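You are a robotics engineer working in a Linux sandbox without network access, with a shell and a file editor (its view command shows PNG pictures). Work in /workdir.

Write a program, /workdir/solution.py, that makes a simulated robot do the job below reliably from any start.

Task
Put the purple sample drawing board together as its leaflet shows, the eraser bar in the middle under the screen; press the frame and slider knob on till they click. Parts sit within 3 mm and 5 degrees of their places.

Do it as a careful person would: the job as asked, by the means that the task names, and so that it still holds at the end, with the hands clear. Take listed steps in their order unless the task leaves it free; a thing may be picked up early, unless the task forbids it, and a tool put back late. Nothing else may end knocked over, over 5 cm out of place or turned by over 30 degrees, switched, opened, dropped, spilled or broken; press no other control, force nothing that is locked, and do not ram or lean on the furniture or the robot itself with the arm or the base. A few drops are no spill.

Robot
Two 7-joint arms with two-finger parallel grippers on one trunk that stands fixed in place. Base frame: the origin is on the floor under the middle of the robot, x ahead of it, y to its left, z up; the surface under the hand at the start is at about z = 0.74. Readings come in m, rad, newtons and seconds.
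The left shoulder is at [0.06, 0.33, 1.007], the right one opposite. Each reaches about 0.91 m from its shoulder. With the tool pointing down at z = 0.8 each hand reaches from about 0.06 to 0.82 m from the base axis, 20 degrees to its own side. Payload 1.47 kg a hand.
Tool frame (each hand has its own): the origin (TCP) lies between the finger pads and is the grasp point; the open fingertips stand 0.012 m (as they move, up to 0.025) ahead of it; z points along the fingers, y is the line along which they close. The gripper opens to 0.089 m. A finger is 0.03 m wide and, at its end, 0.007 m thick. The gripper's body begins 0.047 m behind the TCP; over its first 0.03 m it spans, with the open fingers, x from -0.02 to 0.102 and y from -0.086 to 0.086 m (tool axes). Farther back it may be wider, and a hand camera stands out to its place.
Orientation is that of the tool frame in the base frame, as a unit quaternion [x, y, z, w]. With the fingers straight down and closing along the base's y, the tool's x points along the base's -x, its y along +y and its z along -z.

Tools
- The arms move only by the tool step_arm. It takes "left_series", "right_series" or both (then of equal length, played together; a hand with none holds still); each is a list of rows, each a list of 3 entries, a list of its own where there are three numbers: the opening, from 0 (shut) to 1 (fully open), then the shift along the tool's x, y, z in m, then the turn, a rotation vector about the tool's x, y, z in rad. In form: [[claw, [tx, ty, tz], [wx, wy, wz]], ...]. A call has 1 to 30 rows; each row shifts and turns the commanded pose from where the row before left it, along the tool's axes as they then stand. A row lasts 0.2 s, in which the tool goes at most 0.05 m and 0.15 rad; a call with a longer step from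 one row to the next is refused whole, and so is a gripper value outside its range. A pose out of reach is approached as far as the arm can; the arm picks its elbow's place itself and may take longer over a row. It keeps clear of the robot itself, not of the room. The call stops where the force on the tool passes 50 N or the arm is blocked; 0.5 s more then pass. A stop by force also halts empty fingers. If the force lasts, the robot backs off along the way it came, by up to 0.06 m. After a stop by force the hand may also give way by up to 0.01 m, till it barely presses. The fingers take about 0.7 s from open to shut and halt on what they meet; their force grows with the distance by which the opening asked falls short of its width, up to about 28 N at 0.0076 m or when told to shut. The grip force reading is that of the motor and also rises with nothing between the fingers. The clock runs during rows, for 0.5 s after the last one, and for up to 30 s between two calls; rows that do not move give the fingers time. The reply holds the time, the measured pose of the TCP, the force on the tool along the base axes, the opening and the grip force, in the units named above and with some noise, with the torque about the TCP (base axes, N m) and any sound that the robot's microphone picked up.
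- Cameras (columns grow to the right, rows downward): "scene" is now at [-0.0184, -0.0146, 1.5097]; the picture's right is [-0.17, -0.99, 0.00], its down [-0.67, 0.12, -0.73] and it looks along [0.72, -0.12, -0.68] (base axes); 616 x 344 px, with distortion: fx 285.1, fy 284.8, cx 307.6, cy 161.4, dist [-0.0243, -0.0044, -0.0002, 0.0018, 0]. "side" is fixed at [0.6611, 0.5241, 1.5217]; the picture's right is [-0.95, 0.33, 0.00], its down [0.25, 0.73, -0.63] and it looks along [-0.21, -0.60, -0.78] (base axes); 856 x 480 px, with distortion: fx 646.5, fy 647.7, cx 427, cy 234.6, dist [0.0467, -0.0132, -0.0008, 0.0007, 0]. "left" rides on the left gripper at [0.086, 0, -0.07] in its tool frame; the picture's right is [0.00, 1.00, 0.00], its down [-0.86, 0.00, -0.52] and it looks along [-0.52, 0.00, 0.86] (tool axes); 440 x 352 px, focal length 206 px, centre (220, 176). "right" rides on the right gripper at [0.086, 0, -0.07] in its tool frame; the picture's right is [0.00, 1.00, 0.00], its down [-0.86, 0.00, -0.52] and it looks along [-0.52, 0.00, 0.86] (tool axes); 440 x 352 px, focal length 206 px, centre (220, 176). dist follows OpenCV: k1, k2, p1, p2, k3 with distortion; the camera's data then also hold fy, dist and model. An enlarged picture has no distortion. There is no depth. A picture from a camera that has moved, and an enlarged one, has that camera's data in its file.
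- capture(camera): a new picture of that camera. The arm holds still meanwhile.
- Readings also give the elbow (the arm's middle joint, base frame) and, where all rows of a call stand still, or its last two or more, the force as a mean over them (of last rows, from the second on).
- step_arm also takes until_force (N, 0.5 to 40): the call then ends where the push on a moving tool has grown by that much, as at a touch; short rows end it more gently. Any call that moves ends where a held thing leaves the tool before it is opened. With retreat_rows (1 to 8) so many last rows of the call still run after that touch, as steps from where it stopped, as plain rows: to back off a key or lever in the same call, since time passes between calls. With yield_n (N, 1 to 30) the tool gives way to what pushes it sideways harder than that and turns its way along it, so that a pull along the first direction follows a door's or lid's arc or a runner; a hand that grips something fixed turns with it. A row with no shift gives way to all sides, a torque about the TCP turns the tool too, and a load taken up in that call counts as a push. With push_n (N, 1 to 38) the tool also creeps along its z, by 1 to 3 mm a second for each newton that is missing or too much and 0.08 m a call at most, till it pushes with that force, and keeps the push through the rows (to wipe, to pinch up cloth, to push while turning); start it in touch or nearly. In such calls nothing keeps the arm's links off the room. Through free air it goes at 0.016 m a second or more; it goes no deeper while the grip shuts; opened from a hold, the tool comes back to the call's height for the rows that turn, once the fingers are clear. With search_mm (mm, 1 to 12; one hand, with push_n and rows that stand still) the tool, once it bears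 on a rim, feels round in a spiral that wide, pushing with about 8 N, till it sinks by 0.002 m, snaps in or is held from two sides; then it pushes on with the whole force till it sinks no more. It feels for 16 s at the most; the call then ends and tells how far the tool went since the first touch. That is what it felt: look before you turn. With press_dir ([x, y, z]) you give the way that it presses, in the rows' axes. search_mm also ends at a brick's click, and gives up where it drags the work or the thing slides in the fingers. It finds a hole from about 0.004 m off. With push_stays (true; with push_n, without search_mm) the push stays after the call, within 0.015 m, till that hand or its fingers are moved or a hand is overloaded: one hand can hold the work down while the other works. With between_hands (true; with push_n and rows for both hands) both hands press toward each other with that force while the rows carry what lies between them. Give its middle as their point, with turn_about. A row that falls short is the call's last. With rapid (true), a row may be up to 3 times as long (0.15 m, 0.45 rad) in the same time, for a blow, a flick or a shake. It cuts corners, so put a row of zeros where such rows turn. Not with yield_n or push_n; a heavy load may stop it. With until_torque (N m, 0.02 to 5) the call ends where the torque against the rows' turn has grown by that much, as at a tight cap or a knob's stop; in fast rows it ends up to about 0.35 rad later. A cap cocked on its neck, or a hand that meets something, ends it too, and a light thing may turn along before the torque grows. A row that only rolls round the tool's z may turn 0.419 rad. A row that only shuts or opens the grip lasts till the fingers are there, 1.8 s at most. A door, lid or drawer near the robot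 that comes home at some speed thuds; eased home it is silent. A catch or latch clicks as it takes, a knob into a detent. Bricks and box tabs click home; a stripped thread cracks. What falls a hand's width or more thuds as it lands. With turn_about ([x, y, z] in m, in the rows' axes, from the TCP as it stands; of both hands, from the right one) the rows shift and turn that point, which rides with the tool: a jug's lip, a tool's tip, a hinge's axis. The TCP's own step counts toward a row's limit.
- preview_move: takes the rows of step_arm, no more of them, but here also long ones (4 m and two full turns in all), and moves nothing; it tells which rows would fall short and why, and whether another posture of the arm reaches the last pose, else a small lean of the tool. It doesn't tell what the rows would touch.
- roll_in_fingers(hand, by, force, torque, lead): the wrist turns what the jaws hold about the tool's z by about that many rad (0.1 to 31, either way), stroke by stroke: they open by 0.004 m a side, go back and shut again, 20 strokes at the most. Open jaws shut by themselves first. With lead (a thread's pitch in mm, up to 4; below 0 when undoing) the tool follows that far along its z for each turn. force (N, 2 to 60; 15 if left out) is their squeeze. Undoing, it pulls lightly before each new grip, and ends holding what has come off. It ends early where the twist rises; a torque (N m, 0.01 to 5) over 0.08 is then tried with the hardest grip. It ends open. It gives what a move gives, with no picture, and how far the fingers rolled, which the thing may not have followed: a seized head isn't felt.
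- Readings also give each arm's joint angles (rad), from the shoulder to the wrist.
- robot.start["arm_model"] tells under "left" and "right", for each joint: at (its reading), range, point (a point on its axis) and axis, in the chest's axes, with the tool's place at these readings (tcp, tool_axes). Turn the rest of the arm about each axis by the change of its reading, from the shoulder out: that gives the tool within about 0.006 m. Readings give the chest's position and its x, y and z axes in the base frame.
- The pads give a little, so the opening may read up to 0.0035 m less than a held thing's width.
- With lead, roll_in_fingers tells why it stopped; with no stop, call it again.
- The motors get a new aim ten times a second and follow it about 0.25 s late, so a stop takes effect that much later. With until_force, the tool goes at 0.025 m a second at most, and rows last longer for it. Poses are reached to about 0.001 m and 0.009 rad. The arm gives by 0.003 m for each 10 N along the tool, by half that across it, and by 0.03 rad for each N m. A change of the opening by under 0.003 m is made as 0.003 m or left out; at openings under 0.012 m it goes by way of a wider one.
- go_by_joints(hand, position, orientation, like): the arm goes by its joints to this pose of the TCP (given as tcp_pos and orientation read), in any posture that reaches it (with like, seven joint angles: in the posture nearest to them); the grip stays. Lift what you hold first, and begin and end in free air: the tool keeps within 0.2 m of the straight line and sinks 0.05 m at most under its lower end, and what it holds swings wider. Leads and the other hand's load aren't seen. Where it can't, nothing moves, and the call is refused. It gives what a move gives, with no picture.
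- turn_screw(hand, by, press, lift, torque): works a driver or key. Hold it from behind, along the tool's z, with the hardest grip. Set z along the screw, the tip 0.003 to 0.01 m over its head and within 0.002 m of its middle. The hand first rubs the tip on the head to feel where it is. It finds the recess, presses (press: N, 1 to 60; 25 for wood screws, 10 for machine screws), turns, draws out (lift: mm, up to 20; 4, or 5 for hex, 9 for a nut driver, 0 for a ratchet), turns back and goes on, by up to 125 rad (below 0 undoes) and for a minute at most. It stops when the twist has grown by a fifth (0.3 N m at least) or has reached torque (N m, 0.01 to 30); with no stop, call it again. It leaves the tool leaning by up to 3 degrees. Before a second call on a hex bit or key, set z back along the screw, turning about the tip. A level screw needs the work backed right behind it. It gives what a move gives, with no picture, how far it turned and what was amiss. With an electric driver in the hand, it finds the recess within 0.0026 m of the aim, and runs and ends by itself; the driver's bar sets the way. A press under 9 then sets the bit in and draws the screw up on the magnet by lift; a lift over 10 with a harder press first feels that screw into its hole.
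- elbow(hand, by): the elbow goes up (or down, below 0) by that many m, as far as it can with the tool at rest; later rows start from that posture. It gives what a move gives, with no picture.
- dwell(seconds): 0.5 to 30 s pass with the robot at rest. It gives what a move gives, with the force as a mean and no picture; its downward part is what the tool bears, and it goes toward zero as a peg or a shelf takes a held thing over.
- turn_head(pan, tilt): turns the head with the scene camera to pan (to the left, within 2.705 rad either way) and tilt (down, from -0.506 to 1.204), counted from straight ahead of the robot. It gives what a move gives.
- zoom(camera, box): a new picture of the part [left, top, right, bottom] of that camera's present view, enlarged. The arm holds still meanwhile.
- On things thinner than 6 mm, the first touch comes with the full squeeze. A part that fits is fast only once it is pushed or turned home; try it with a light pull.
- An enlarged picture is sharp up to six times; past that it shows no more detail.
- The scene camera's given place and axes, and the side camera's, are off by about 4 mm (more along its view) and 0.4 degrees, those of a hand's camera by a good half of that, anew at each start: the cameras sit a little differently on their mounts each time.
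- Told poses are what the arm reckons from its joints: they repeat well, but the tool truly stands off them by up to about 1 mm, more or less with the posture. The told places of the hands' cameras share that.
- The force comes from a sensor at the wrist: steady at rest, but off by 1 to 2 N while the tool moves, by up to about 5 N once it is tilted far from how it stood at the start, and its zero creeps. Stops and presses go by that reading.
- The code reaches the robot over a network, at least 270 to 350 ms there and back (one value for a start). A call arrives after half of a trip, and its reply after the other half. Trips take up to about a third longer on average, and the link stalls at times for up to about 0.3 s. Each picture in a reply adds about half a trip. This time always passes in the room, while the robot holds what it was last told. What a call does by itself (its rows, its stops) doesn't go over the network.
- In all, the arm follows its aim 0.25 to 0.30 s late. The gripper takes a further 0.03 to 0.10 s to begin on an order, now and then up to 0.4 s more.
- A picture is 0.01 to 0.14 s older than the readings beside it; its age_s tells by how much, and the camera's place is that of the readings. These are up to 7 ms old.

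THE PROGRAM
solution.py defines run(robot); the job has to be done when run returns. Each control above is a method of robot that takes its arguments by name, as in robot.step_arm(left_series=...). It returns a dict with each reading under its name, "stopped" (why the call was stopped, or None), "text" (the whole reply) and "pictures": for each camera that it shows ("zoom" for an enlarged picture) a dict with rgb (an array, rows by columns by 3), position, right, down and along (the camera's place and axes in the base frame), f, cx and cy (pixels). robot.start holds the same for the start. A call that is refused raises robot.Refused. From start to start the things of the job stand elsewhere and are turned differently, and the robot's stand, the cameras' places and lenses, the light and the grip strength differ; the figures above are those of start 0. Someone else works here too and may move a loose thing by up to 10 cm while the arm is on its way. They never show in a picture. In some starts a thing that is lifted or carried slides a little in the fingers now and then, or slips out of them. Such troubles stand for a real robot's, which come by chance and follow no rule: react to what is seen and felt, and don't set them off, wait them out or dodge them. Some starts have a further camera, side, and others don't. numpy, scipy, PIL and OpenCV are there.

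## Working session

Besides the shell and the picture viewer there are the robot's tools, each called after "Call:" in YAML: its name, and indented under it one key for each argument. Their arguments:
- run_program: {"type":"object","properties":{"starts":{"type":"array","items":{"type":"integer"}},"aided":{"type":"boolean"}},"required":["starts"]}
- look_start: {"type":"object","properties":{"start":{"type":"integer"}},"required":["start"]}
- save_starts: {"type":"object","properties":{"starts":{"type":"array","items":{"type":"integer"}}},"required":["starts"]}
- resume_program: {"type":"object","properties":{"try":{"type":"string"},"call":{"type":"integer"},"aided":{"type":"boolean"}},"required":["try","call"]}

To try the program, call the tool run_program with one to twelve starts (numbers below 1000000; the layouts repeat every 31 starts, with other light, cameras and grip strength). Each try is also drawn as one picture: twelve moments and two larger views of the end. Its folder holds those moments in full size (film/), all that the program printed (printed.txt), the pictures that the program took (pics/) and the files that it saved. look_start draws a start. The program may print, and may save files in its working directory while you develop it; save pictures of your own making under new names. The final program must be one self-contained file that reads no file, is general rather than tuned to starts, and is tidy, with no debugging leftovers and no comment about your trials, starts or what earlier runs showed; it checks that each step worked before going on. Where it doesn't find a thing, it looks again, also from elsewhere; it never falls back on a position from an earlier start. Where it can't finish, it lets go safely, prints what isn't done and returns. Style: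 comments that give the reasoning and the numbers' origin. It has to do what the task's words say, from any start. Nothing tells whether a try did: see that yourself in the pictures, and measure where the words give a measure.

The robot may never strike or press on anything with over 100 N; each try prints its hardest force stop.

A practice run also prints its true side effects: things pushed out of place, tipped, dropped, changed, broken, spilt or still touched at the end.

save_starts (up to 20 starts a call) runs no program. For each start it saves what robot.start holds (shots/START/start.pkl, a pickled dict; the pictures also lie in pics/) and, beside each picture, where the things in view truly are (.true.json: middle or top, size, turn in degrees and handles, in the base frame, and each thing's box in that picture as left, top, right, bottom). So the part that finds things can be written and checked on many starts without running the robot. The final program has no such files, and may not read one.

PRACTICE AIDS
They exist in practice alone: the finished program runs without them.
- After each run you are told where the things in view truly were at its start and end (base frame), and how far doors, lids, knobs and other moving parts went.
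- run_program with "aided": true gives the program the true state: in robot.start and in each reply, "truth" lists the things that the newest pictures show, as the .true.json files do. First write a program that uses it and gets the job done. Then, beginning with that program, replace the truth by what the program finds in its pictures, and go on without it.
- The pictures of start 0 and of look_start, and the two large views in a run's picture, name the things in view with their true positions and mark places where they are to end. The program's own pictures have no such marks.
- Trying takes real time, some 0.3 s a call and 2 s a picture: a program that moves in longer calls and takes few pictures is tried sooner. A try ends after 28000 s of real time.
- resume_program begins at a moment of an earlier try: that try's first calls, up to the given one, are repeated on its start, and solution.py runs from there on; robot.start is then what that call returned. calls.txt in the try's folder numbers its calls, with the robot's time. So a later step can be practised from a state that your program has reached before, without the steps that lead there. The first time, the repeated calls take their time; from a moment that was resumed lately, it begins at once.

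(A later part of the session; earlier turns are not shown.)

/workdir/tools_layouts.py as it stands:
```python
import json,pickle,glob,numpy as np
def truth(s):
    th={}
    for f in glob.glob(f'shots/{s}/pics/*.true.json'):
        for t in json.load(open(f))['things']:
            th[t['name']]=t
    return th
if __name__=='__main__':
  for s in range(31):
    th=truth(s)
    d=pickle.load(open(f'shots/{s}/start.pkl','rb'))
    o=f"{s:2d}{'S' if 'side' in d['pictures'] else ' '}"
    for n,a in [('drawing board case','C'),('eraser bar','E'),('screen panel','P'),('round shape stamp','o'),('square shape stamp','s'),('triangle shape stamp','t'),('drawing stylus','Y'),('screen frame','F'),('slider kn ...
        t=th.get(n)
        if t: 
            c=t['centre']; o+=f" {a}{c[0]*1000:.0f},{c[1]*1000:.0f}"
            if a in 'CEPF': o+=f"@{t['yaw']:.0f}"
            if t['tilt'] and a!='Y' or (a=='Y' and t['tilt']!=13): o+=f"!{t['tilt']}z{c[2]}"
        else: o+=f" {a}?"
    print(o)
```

Call:
run_program:
  starts: [2]

```text
start 2: the program ran to its end; ended at 322 s after 203 calls; force stops 0; side effects: none; picture: runs/013_start2/film.png
truly, at the start (base frame, m): drawing board case middle [0.549, -0.037, 0.75], turned -177.0 degrees; eraser bar middle [0.645, 0.1, 0.752], turned -89.0 degrees; screen panel middle [0.692, 0.221, 0.76], turned -101.0 degrees; round shape stamp middle [0.723, -0.089, 0.751], turned 68.0 degrees; square shape stamp middle [0.71, -0.021, 0.751], turned 44.0 degrees; triangle shape stamp middle [0.721, 0.054, 0.751], turned -29.0 degrees; drawing stylus middle [0.534, 0.253, 0.761], turned -101.0 degrees; screen frame middle [0.677, -0.221, 0.748], turned -128.0 degrees; slider knob middle [0.567, 0.093,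 0.747], turned -160.0 degrees; capital a sign letter middle [0.575, 0.395, 0.765], turned 170.0 degrees; capital h sign letter middle [0.66, 0.37, 0.765], turned -82.0 degrees; capital b sign letter middle [0.645, 0.445, 0.765], turned -110.0 degrees; capital h sign letter middle [0.56, 0.48, 0.765], turned -78.0 degrees; parts rest middle [0.624, 0.235, 0.75], turned -101.0 degrees; capital p sign letter middle [0.73, 0.435, 0.765], turned -165.0 degrees; capital t sign letter middle [0.555, 0.57, 0.765], turned -125.0 degrees
truly, at the end (base frame, m): drawing board case middle [0.548, -0.04, 0.75], turned -177.0 degrees; eraser bar middle [0.548, -0.027, 0.757], turned -177.0 degrees; screen panel middle [0.549, -0.048, 0.756], turned 3.0 degrees; round shape stamp middle [0.723, -0.089, 0.751], turned 68.0 degrees; square shape stamp middle [0.71, -0.021, 0.751], turned 44.0 degrees; triangle shape stamp middle [0.721, 0.054, 0.751], turned -29.0 degrees; drawing stylus middle [0.534, 0.253, 0.761], turned -101.0 degrees; screen frame middle [0.677, -0.221, 0.748], turned -128.0 degrees; slider knob middle [0.567, 0.093, 0.747], turned -160.0 degrees; pink birthday box left front ear middle [0.318, -0.603, 0.741], turned to -0.0 degrees (shut 90.0, open 0.0); pink birthday box left side middle [0.41, -0.603, 0.741], turned to -0.0 degrees (shut 90.0, open 0.0); ring case middle [0.44, -0.495, 0.753], turned -80.0 degrees; pink birthday box front wall middle [0.318, -0.71, 0.741], turned to -0.0 degrees (shut 90.0, open 0.0); pink birthday box wall top middle [0.289, -0.71, 0.741], turned to -0.0 degrees (shut 90.0, open 0.0); pink birthday box inner wall middle [0.261, -0.71, 0.741], turned to -0.0 degrees (shut 90.0, open 0.0); pink birthday box middle [0.41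, -0.71, 0.741], turned -90.0 degrees
truly, parts that move: pink birthday box left front ear turns from 90 (shut) to 0 (open) degrees: -0 at the start, -0 to -0 on the way, -0 at the end; pink birthday box left side turns from 90 (shut) to 0 (open) degrees: -0 at the start, -0 to -0 on the way, -0 at the end; pink birthday box front wall turns from 90 (shut) to 0 (open) degrees: -0 at the start, -0 to -0 on the way, -0 at the end; pink birthday box wall top turns from 90 (shut) to 0 (open) degrees: -0 at the start, -0 to -0 on the way, -0 at the end; pink birthday box inner wall turns from 90 (shut) to 0 (open) degrees: -0 at the start, -0 to -0 on the way, -0 at the end
screen: stopped in row 11 (left hand): the held thing left the tool; the commanded pose is now the measured one
screen: the case is not where it was
screen: the case is not where it was
screen: the case is not where it was
screen: the case is not where it was
screen: the case is not where it was
Not in place: screen, triangle stamp, square stamp, round stamp, frame, knob, stylus.
```

```bash
cd /workdir; cut -c1-330 runs/013_start2/log.txt | head -90; ls runs/013_start2 runs/013_start2/ov
```

```text
[0] recover t=0
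[0] survey t=0
[8]   sighted {'cas': (552, -38, 10, 1), 'era': (648, 100, 11, 0), 'scr': (695, 223, 19, 0), 'tri': (720, 51, 10, 0), 'squ': (715, -21, 10, 0), 'rou': (729, -90, 10, 0), 'fra': (684, -224, 8, 1), 'kno': (569, 93, 7, 0), 'sty': (534, 254, 21, 0)}
[8] measure_case right t=13
[14]     fit 10 case [0.92 0.47] 1748 d [ 5.42  0.09 -0.    0.    0.   -0.38] z -0.0 tilt 0.0
[14]   sighted {'cas': (548, -37, 9, 0), 'era': (644, 102, 11, 0), 'scr': (691, 224, 19, 0), 'tri': (716, 53, 10, 0), 'squ': (711, -20, 10, 0), 'rou': (725, -88, 10, 0), 'fra': (680, -222, 8, 1), 'kno': (565, 94, 7, 0), 'sty': (531, 255, 21, 0)}
[14] install eraser bar t=29
[14]   plan left hold 1 pitch 0 cost 0.3 staged False
[14] locate left eraser bar t=29
[14] measure_case left t=29
[21]     fit 17 case [0.93 0.48] 1773 d [ 3.89  0.91  0.    0.   -0.    0.12] z 0.0 tilt 0.0
[25]     fit 23 eraser bar [0.94 0.63 0.94 0.63 0.94 0.64 0.94 0.94] 511 d [ 0.03 -2.63 -0.06 -0.16  0.01 -0.05] z -0.1 tilt 0.3
[25]   plan left hold 1 pitch 0 cost 0.0 staged False
[25] pick eraser bar  t=54
[30]     fit 28 eraser bar [0.9] 291 d [-0.08 -0.44  0.15  0.    0.02 -0.06] z 0.1 tilt 0.0
[31]     l {'until_force': 4} F [0.0, 0.2, 0.1] gap 0.0213 z 0.7655 left joints allow a turn about the tool's z of: [3.84, -3.142]
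[37] insert eraser bar  t=70
[39]     go miss [-0.    0.44  0.87  0.28  0.22 -0.21]
[40]     fit 40 eraser bar [0.88 0.83 0.8  0.71] 161 d [-0.38 -0.46 -0.29  0.13 -0.08 -0.15] z 30.6 tilt 0.4
[40]     fit 40 case [0.99] 187 d [-0.04 -0.19 -0.01 -0.   -0.    0.01] z -0.0 tilt 0.0
[41]     go miss [ 0.52  0.09  0.67  0.34  0.21 -0.29]
[42]     l {'until_force': 4} F [0.0, 0.3, -0.4] gap 0.012 z 0.7894 left joints allow a turn about the tool's z of: [2.618, -4.363]
[46]     go miss [ 0.32  0.19  0.59  0.35 -0.27  0.2 ]
[47]     fit 47 eraser bar [0.84 0.91 0.86 0.55] 162 d [ 0.3  -1.19  0.92 -0.04 -0.09 -0.01] z 23.5 tilt 0.5
[47]     fit 47 case [0.99] 189 d [-0.1  -0.08 -0.   -0.01  0.   -0.01] z -0.0 tilt 0.0
[51]     go miss [-0.34 -0.39  0.8  -0.07  0.11 -0.27]
[52]     fit 52 eraser bar [0.92 0.98 0.91 0.73] 177 d [ 0.19 -0.5   0.99 -0.17  0.05  0.04] z 23.8 tilt 0.3
[52]     fit 52 case [0.98] 203 d [ 0.02  0.12  0.13 -0.01  0.   -0.03] z 0.1 tilt 0.0
[56]     go miss [ 0.02 -0.3  -0.35  0.18  0.22 -0.21]
[57]     fit 57 eraser bar [0.85 0.94 0.92 0.51] 179 d [-0.05 -0.74  0.66 -0.39 -0.01  0.  ] z 22.4 tilt 0.3
[57]     fit 57 case [0.99] 219 d [ 0.2  -0.12  0.05 -0.   -0.    0.04] z 0.2 tilt 0.0
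[61]     go miss [ 0.17 -0.05  0.26  0.29 -0.42  0.33]
[62]     l {'until_force': 4} F [0.3, 0.2, 1.9] gap 0.012 z 0.7714 left joints allow a turn about the tool's z of: [2.618, -4.538]
[62] down: missing 0.2
[65] locate left eraser bar t=105
[70]     fit 68 eraser bar [0.95 0.95 0.67 0.95 0.65 0.95 0.66 0.95] 486 d [-0.4   0.4  -0.66  0.61 -0.14  0.19] z 4.7 tilt 0.6
[70]     fit 68 case [0.99] 956 d [-0.89  0.07 -0.13  0.01 -0.01  0.05] z 0.0 tilt 0.0
[70] aside 0.76 above -0.56
[70] install screen t=112
[70]   plan left hold 0 pitch 0 cost 1.5 staged False
[70] locate left screen t=112
[75]     fit 73 screen [0.84 0.99 0.99 0.99 0.99 0.99 0.98 0.99] 698 d [ 0.16 -4.31 -0.64  0.07  0.26 -0.57] z 15.4 tilt 0.2
[75]   plan left hold 0 pitch 0 cost 1.6 staged False
[75] pick screen  t=120
[81]     fit 77 screen [1.] 381 d [ 0.06  0.51  0.26  0.11 -0.01 -0.07] z 15.7 tilt 0.1
[82]     l {'until_force': 4} F [-0.1, 0.8, 0.1] gap 0.0669 z 0.7794 left joints allow a turn about the tool's z of: [1.745, -5.061]
[88] insert screen  t=140
[90]     l {} F [-0.5, 0.8, -0.5] gap 0.0 z 0.8019 left joints allow a turn about the tool's z of: [3.491, -3.491] | stopped in row 11 (left hand): the held thing left the tool; the commanded pose is now the measured one
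[90] TROUBLE go stopped in row 11 (left hand): the held thing left the tool; the commanded pose is now the measured one
[90] recover t=144
[93] survey t=148
[101]   sighted {'cas': (547, -37, 10, 0), 'era': (547, -24, 16, 0), 'scr': (604, 58, 18, 5), 'tri': (716, 53, 10, 0), 'squ': (711, -20, 10, 0), 'rou': (725, -88, 10, 0), 'fra': (680, -222, 8, 1), 'sty': (529, 256, 23, 14)}
[101] install screen t=155
[101]   plan left hold 0 pitch -16 cost inf staged False
[101] locate left screen t=155
[105]     fit 103 screen [0.68 0.82 0.7  0.82 0.97 0.97 0.97] 706 d [-3.74 -2.19  3.61 -0.22  3.52  0.91] z 18.5 tilt 4.2
[105]   plan left hold 0 pitch 0 cost 1.1 staged False
[105] pick screen  t=169
[112]     fit 108 screen [0.99] 380 d [-0.34 -0.43 -0.12 -0.02 -0.05 -0.09] z 18.4 tilt 4.3
[113]     l {'until_force': 4} F [0.0, 0.6, -0.2] gap 0.0675 z 0.7812 left joints allow a turn about the tool's z of: [3.316, -3.84]
[117] insert screen  t=186
[119]     go miss [-0.19 -0.4  -0.19  0.45 -0.14 -0.15]
[120]     go miss [-0.29  0.1  -0.45  0.33 -0.14 -0.15]
[121]     fit 121 screen [0.93 0.9  0.94 0.51] 344 d [-0.15 -1.41  0.33  0.34  0.28  0.41] z 30.0 tilt 0.7
[121]     fit 121 case [0.99] 296 d [ 0.36 -0.38  0.33  0.01 -0.01 -0.06] z 0.4 tilt 0.0
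[122]     go miss [ 0.78 -0.06 -0.65  0.43  0.14  0.32]
[123]     l {'until_force': 4} F [0.4, 0.9, -0.5] gap 0.0579 z 0.7862 left joints allow a turn about the tool's z of: [4.189, -2.793]
[127]     go miss [-0.62  0.24 -0.61 -0.14  0.24  0.32]
[128]     fit 128 screen [0.9  0.9  0.9  0.73] 344 d [ 0.02  0.03 -0.11  0.1  -0.1   0.01] z 21.7 tilt 0.1
[128]     fit 128 case [1.] 251 d [ 0.02  0.06 -0.2   0.01 -0.    0.06] z 0.2 tilt 0.0
[132]     go miss [-0.37  0.27  0.38  0.18  0.03 -0.07]
[133]     fit 133 screen [0.9  0.91 0.91 0.74] 329 d [-0.46  0.46 -1.16 -0.19  0.08  0.09] z 21.4 tilt 0.1
[133]     fit 133 case [0.98] 265 d [-0.4  -0.16 -0.62  0.01 -0.    0.01] z -0.5 tilt 0.0
[137]     go miss [-0.14 -0.02  0.79 -0.22 -0.06 -0.02]
[138]     fit 138 screen [0.89 0.92 0.75 0.75] 330 d [-0.23  0.07  0.54  0.08  0.17  0.04] z 22.9 tilt 0.2
[138]     fit 138 case [0.99] 259 d [-0.08  0.21  0.6   0.01 -0.01 -0.01] z 0.1 tilt 0.0
[142]     go miss [-0.19 -0.62 -0.15 -0.25 -0.46  0.13]
[143]     l {'until_force': 4} F [0.3, 0.4, -0.4] gap 0.0579 z 0.7807 left joints allow a turn about the tool's z of: [4.189, -2.793] | stopped in row 7 (left hand): the force on the tool changed by as much as was asked; the commanded pose now lies on the row's line, as far along as the tool got
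[143] down: missing 4.2
[146] locate left screen t=220
[150]     fit 148 screen [0.65 0.68 0.73 0.65 0.64 0.51 0.4  0.   0.5  0.34 0.35 0.23 0.  ] 467 d [   0.38   -1.13   -4.79   -1.72   13.05 -179.42] z 7.3 tilt 8.4
[150] TROUBLE refit_case the case is not where it was
[150]     fit 148 case [0.46] 1268 d [-0.07  0.23 -0.1  -0.   -0.01  0.03] z 0.0 tilt 0.1
[150] recover t=225
[150] survey t=225
[158]   sighted {'cas': (547, -37, 10, 0), 'era': (547, -24, 16, 0), 'scr': (554, -48, 8, 0), 'tri': (716, 53, 10, 0), 'squ': (711, -20, 10, 0), 'rou': (725, -88, 10, 0), 'fra': (680, -222, 8, 1), 'kno': (565, 94, 7, 0), 'sty': (529, 256, 23, 14)}
[158] install screen t=234
[158]   plan left hold 0 pitch -16 cost inf staged False
[158] locate left screen t=234
[162]     fit 160 screen [0.76 0.72 0.68 0.73 0.79 0.7  0.65] 333 d [-4.14  2.99  0.4  14.57  0.84  1.24] z 5.7 tilt 14.4
runs/013_start2:
calls.txt
film
film.png
log.txt
ov
pics
printed.txt
solution.py

runs/013_start2/ov:
008_survey.jpg
010_case.jpg
012_case.jpg
014_case.jpg
014_survey.jpg
017_case.jpg
019_case.jpg
021_case.jpg
023_eraser.jpg
025_eraser.jpg
028_eraser.jpg
040_case.jpg
040_eraser.jpg
047_case.jpg
047_eraser.jpg
052_case.jpg
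052_eraser.jpg
057_case.jpg
057_eraser.jpg
068_case.jpg
068_eraser.jpg
070_case.jpg
070_eraser.jpg
073_screen.jpg
075_screen.jpg
077_screen.jpg
101_survey.jpg
103_screen.jpg
105_screen.jpg
108_screen.jpg
121_case.jpg
121_screen.jpg
128_case.jpg
128_screen.jpg
133_case.jpg
133_screen.jpg
138_case.jpg
138_screen.jpg
148_case.jpg
148_screen.jpg
150_case.jpg
150_screen.jpg
158_survey.jpg
160_case.jpg
160_screen.jpg
162_case.jpg
162_screen.jpg
170_survey.jpg
172_case.jpg
172_screen.jpg
174_case.jpg
174_screen.jpg
182_survey.jpg
184_case.jpg
184_screen.jpg
188_case.jpg
188_screen.jpg
196_survey.jpg
198_case.jpg
198_screen.jpg
200_case.jpg
200_screen.jpg
```

```bash
cd /workdir && ls && wc -l src/*
```

```text
__pycache__
build.sh
exp.py
layouts.txt
lib0.py
m_case.py
m_case2.py
m_case3.py
m_col.py
m_parts.py
measure.py
mont.py
pics
runs
shots
solution.py
src
start0
t_fit.py
t_plan.py
t_survey.py
tmp
tools_layouts.py
viz.py
   85 src/a_geom.py
  142 src/b_parts.py
   81 src/c_vision.py
  218 src/d_fit.py
  213 src/e_arm.py
  156 src/f_table.py
  133 src/g_plan.py
  349 src/h_job.py
   80 src/z_dev.py
 1457 total
```

```bash
cd /workdir && cat src/a_geom.py src/b_parts.py src/c_vision.py
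```

```text
"""Puts the sample drawing board together in the order of its leaflet.

The head camera finds the things by colour and shape. A hand camera then measures each part by
fitting a model's edges to its pictures: on the table, in the fingers over its place, and once
more when it sits. A step that goes wrong is begun again from a new survey of the table.
"""

import collections
import itertools

import cv2
import numpy as np
from scipy.spatial import ConvexHull
from scipy.spatial.transform import Rotation

MM = 1e-3
DEG = np.pi / 180
UP = np.array([0.0, 0.0, 1.0])
TABLE = 0.74  # height of the table top, from the robot's description


class Trouble(Exception):
    """Something was not as expected, so the step has to be begun again."""


# ---------------------------------------------------------------------------------------------
# Poses (4 x 4 matrices)
# ---------------------------------------------------------------------------------------------

def turn(vector):
    return cv2.Rodrigues(np.asarray(vector, float))[0]


def turn_vector(R):
    return Rotation.from_matrix(R[:3, :3]).as_rotvec()


def pose(position=(0, 0, 0), R=None, yaw=0.0):
    T = np.eye(4)
    T[:3, :3] = turn(UP * yaw) if R is None else R
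    T[:3, 3] = position
    return T


def inverse(T):
    return pose(-T[:3, :3].T @ T[:3, 3], T[:3, :3].T)


def carry(T, points):
    return np.asarray(points, float) @ T[:3, :3].T + T[:3, 3]


def shifted(T, shift):
    return pose(T[:3, 3] + shift, T[:3, :3])


def nudged(T, step):
    """T shifted by step[:3] and turned by step[3:] about its own origin, both in the outer axes."""
    return pose(T[:3, 3] + step[:3], turn(step[3:]) @ T[:3, :3])


def offset(T, reference):
    """The step that nudges reference into T."""
    return np.r_[T[:3, 3] - reference[:3, 3], turn_vector(T[:3, :3] @ reference[:3, :3].T)]


def yaw_of(T):
    return np.arctan2(T[..., 1, 0], T[..., 0, 0])


def tilt_of(T):
    return np.arccos(np.clip(T[2, 2], -1, 1))


def wrap(angle):
    return (angle + np.pi) % (2 * np.pi) - np.pi


def length(vectors):
    return np.linalg.norm(vectors, axis=-1)


def spread(across, up, tilt, yaw):
    """How unsure a pose is: one standard deviation in mm and degrees, as a step for nudged."""
    return np.array([across * MM, across * MM, up * MM, tilt * DEG, tilt * DEG, yaw * DEG])


# ---------------------------------------------------------------------------------------------
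# The things. All figures are in mm and were measured in close-up pictures from several sides.
# ---------------------------------------------------------------------------------------------

def rectangle(x0, x1, y0, y1):
    return np.array([(x0, y0), (x1, y0), (x1, y1), (x0, y1)], float)


def circle(radius, centre=(0, 0), corners=32, phase=0.0):
    a = phase + np.arange(corners) * 2 * np.pi / corners
    return np.column_stack([np.cos(a), np.sin(a)]) * radius + centre


def triangle(inradius, centre=(0, 0)):
    return circle(2 * inradius, centre, 3, np.pi / 2)


def at_height(outline, z):
    return np.column_stack([outline, np.full(len(outline), z)])


def prism(outline, z0, z1):
    return np.vstack([at_height(outline, z0), at_height(outline, z1)])


def lathe(profile, centre=(0, 0)):
    return np.vstack([at_height(circle(r, centre), z) for r, z in profile])


def rounded(radius, z0, z1, fillet):
    """The profile of a cylinder whose upper edge is rounded."""
    return [(radius, z0)] + [(radius - fillet * (1 - np.cos(a)), z1 - fillet * (1 - np.sin(a)))
                             for a in np.linspace(0, np.pi / 2, 5)]


def loop(outline, z):
    points = at_height(outline, z)
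    return np.stack([points, np.roll(points, -1, 0)], 1)


def faces_of(solid):
    """Rows (n, d) of a convex solid: inside it n . p + d < 0 for all of them."""
    return np.unique(ConvexHull(solid).equations.round(7), axis=0)


class Part:
    """A thing as a few convex solids, with what the cameras need to know about it.

    tinted: the solids that show its colour. posts: others whose rim can be seen. marks: sharp or
    printed edges on its top. turns: how many turns about z leave it looking the same.
    """

    def __init__(self, name, colour, solids, tinted=None, posts=(), marks=(), turns=1):
        self.name, self.colour, self.turns = name, colour, turns
        self.solids = [s * MM for s in solids]
        self.tinted = [s * MM for s in tinted or solids]
        self.posts = [s * MM for s in posts]
        self.marks = np.concatenate([np.zeros((0, 2, 3)), *marks]) * MM
        self.faces = [faces_of(s) for s in self.solids]
        self.patch, self.corners = np.vstack(self.tinted), np.vstack(self.solids)
        low, high = self.corners.min(0), self.corners.max(0)
        self.hull_points = np.vstack([self.corners, *(np.linspace(s, s.mean(0), 4).reshape(-1, 3) for s in self.solids)])
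        self.middle = (low + high) / 2
        self.radius = length(self.corners - self.middle).max()

    def twins(self, T):
        return np.array([T @ pose(yaw=2 * np.pi * k / self.turns) for k in range(self.turns)])

    def resting(self, T, height):
        return shifted(T, UP * (height - carry(T, self.corners)[:, 2].min()))


ROUND = 24  # turns of a round thing: every 15 degrees is as good as any angle

# The case: x runs from the stamps' pockets to the stylus slot, y toward the TRY ME sticker.
CASE_TOP = 20
CASE_RIM = np.array([(121.3, 5.8), (116.7, 38.4), (115, 44.6), (112.1, 50.8), (108.4, 56.2),
                     (99.5, 65.1), (95.3, 69.1), (91.4, 71), (87.6, 71.9)])
CASE_RIM = np.vstack([CASE_RIM * signs for signs in ((1, 1), (-1, 1), (1, -1), (-1, -1))])
CASE_BODY = np.vstack([prism(CASE_RIM, 0, 17.9), at_height(CASE_RIM * (0.995, 0.991), 19.4),
                       at_height(CASE_RIM * (0.983, 0.971), CASE_TOP)])
OPENING = np.array([(52.9, -57.9), (52.9, -21.4), (59.4, -21.4), (59.4, 37.4), (14.9, 37.4),
                    (14.9, 52.9)])
OPENING = np.vstack([OPENING, OPENING[::-1] * (-1, 1)])
POCKETS = [triangle(8.9, (-96, 33)), rectangle(-107.4, -84.6, -12.4, 10.4),
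           circle(12.4, (-96, -36)), rectangle(89.1, 102.9, -48.9, 46.9)]
PEG_HOLES = [circle(4.75, (x, y), 8, np.pi / 8) for x in (-67, 67) for y in (-30, 46)]
HOLLOWS = ([(OPENING, 12), (rectangle(-14.9, 14.9, 30, 52.9), 9.2),
            (rectangle(-52.9, 52.9, -57.9, 31.9), 5.2)] + [(p, 13) for p in POCKETS])
CASE = Part("case", "purple", [CASE_BODY],
            marks=[loop(o, CASE_TOP) for o in [OPENING] + POCKETS + PEG_HOLES]
            + [loop(rectangle(-20.1, 20.1, 56.9, 68.1), 20.2)])

STRIPE = rectangle(-3.85, 3.85, -18.85, 34.95)
ERASER_TOP = np.array([(12.9, -44.5), (12.9, -39), (6, -39), (6, 39), (12.9, 39), (12.9, 44.5)])
ERASER_TOP = np.vstack([ERASER_TOP, ERASER_TOP[::-1] * (-1, 1)])
ERASER_PEG = [lathe([(5.3, 5.6), (5.3, 16)], (0, -39)),
              lathe([(3.5, 16), (3.5, 23), (2.5, 24)], (0, -39))]
ERASER = Part("eraser bar", "black",
              [prism(rectangle(-6, 6, -44.5, 44.5), 0, 5.6),
               prism(rectangle(-12.9, 12.9, 39, 44.5), 0, 5.6),
               prism(rectangle(-12.9, 12.9, -44.5, -39), 0, 5.6), *ERASER_PEG],
              [at_height(STRIPE, 5.7)], ERASER_PEG, [loop(ERASER_TOP, 5.6)])

FACE = rectangle(-56.68, 56.68, -26.63, 26.63)
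SCREEN = Part("screen", "white", [prism(rectangle(-59, 59, -29, 29), 0, 7)],
              [at_height(FACE, 7.3)], marks=[loop(rectangle(-59, 59, -29, 29), 7)], turns=2)


def stamp(name, colour, shape, turns):
    """A black printing face, a coloured base and a round handle."""
    coloured = [prism(shape, 1.8, 9), lathe(rounded(6.2, 9, 22, 1.3))]
    return Part(name, colour, [prism(shape, 0, 9), coloured[1]], coloured,
                marks=[loop(shape, 9)], turns=turns)


STAMPS = [stamp("triangle stamp", "blue", triangle(7.45), 3),
          stamp("square stamp", "yellow", rectangle(-10, 10, -10, 10), 4),
          stamp("round stamp", "red", circle(11), ROUND)]

FRAME_WALL = np.vstack([lathe(rounded(7, 8, 16, 1.8), (x, 40)) for x in (-69, 69)]
                       + [prism(rectangle(-76, 76, 25, 40), 8, 14.2),
                          at_height(rectangle(-74.2, 74.2, 25, 40), 16)])
FRAME_END = np.vstack([prism(rectangle(55, 76, -30, 30), 8, 14.2),
                       at_height(rectangle(55, 74.2, -30, 30), 16)])
FRAME_PLATE = [s * (k, k, 1) for s in (FRAME_WALL, FRAME_END) for k in (1, -1)]
FRAME = Part("frame", "green",
             FRAME_PLATE + [lathe([(3.5, 0), (3.5, 8)], (x, y)) for x in (-67, 67) for y in (-38, 38)],
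             FRAME_PLATE, marks=[loop(rectangle(-55, 55, -25, 25), 16)], turns=2)

KNOB = Part("knob", "orange",
            [lathe([(9.8, 0), (10.55, 0.8), (10.55, 10.8), (10.27, 12.45), (9.42, 13.9), (8.68, 14.6),
                    (7.5, 14.8)])],
            marks=[loop(circle(7.48), 14.8), loop(circle(6.95), 14.6)], turns=ROUND)

# The stylus lies along x with its origin on its axis and its tip at -x.
STYLUS = Part("stylus", "pink",
              [lathe([(4.5, 46), (5.5, 45), (5.5, -31.6), (2, -43), (1, -46)])[:, [2, 0, 1]]])

PARTS = [ERASER, SCREEN, *STAMPS, FRAME, KNOB, STYLUS]  # in the leaflet's order


# ---------------------------------------------------------------------------------------------
# Pictures
# ---------------------------------------------------------------------------------------------

# Hue (degrees), saturation and brightness, once the picture is divided by the table's grey.
# Each range lies round the colour as measured and ends short of its neighbour's.
COLOURS = {"red": ((-12, 9), (0.4, 1), (0.3, 9)), "orange": ((11, 27), (0.58, 1), (0.45, 9)),
           "yellow": ((37, 60), (0.5, 1), (0.4, 9)), "green": ((66, 115), (0.35, 1), (0.3, 9)),
           "blue": ((205, 238), (0.33, 1), (0.3, 9)), "purple": ((250, 288), (0.27, 1), (0.1, 9)),
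           "pink": ((315, 345), (0.42, 1), (0.3, 9)), "wood": ((17, 42), (0.17, 0.58), (0.3, 9)),
           "black": ((0, 360), (0, 0.45), (0, 0.52)), "white": ((0, 360), (0, 0.2), (1.2, 9))}


def disc(radius):
    return cv2.getStructuringElement(cv2.MORPH_ELLIPSE, (2 * int(radius) + 1,) * 2)


def grown(image, radius):
    return cv2.dilate(image.view(np.uint8) if image.dtype == bool else image, disc(radius))


class View:
    """An undistorted picture, divided by the table's grey, and the camera's pose."""

    def __init__(self, rgb, camera, f, centre):
        self.rgb, self.camera, self.f, self.centre = rgb, camera, f, centre
        self.size = np.array(rgb.shape[1::-1])
        self.hsv = cv2.cvtColor(rgb, cv2.COLOR_RGB2HSV)
        self.in_front = []  # (pose, faces) of solids that may hide something, such as fingers

    @staticmethod
    def of(picture, grey=1.0, mount=np.eye(4)):
        axes = np.column_stack([picture[k] for k in ("right", "down", "along")])
        camera = pose(picture["position"], Rotation.from_matrix(axes).as_matrix()) @ mount
        rgb = cv2.GaussianBlur((picture["rgb"] / grey).astype(np.float32), (0, 0), 0.7)
        return View(rgb, camera, picture["f"], np.array([picture["cx"], picture["cy"]]) - 0.5)

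    def project(self, points, camera=None):
        p = carry(inverse(self.camera if camera is None else camera), points)
        return self.centre + self.f * p[..., :2] / np.maximum(p[..., 2:], MM)

    def ray(self, uv):
        return self.camera[:3, :3] @ np.r_[(uv - self.centre) / self.f, 1]

    def on_level(self, uv, z):
        ray = self.ray(uv)
        return self.camera[:3, 3] + ray * (z - self.camera[2, 3]) / ray[2]

    def pixels(self, size, point):
        """How many pixels something of this size spans at that point."""
        return self.f * size / length(point - self.camera[:3, 3])

    def shows(self, uv, margin=0):
        return ((uv >= margin) & (uv <= self.size - 1 - margin)).all(-1)

    def mask(self, colour):
        (h0, h1), (s0, s1), (v0, v1) = COLOURS[colour]
        h, s, v = cv2.split(self.hsv)
        return ((h - h0) % 360 <= h1 - h0) & (s >= s0) & (s <= s1) & (v >= v0) & (v <= v1)

    def tint(self, colour):
        """A picture that falls by 1 or more where the colour ends."""
        h, s, v = cv2.split(self.hsv)
        if colour in ("white", "black"):
            return v * (4 if colour == "white" else -2)
        h0, h1 = COLOURS[colour][0]  # sides seen at a glancing angle keep their hue but look pale
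        return np.clip(s / 0.3, 0, 1) * ((h - h0 + 4) % 360 <= h1 - h0 + 8)

    def cover(self, solids, T=np.eye(4)):
        mask = np.zeros(self.rgb.shape[:2], np.uint8)
        for solid in solids:
            uv = np.clip(self.project(carry(T, solid)), -2e4, 2e4)
            cv2.fillConvexPoly(mask, cv2.convexHull(np.round(uv * 16).astype(np.int32)), 1, shift=4)
        return mask.view(bool)


def sample(image, uv):
    uv = uv.astype(np.float32)
    return cv2.remap(image, uv[..., 0], uv[..., 1], cv2.INTER_LINEAR, borderMode=cv2.BORDER_REPLICATE)
```

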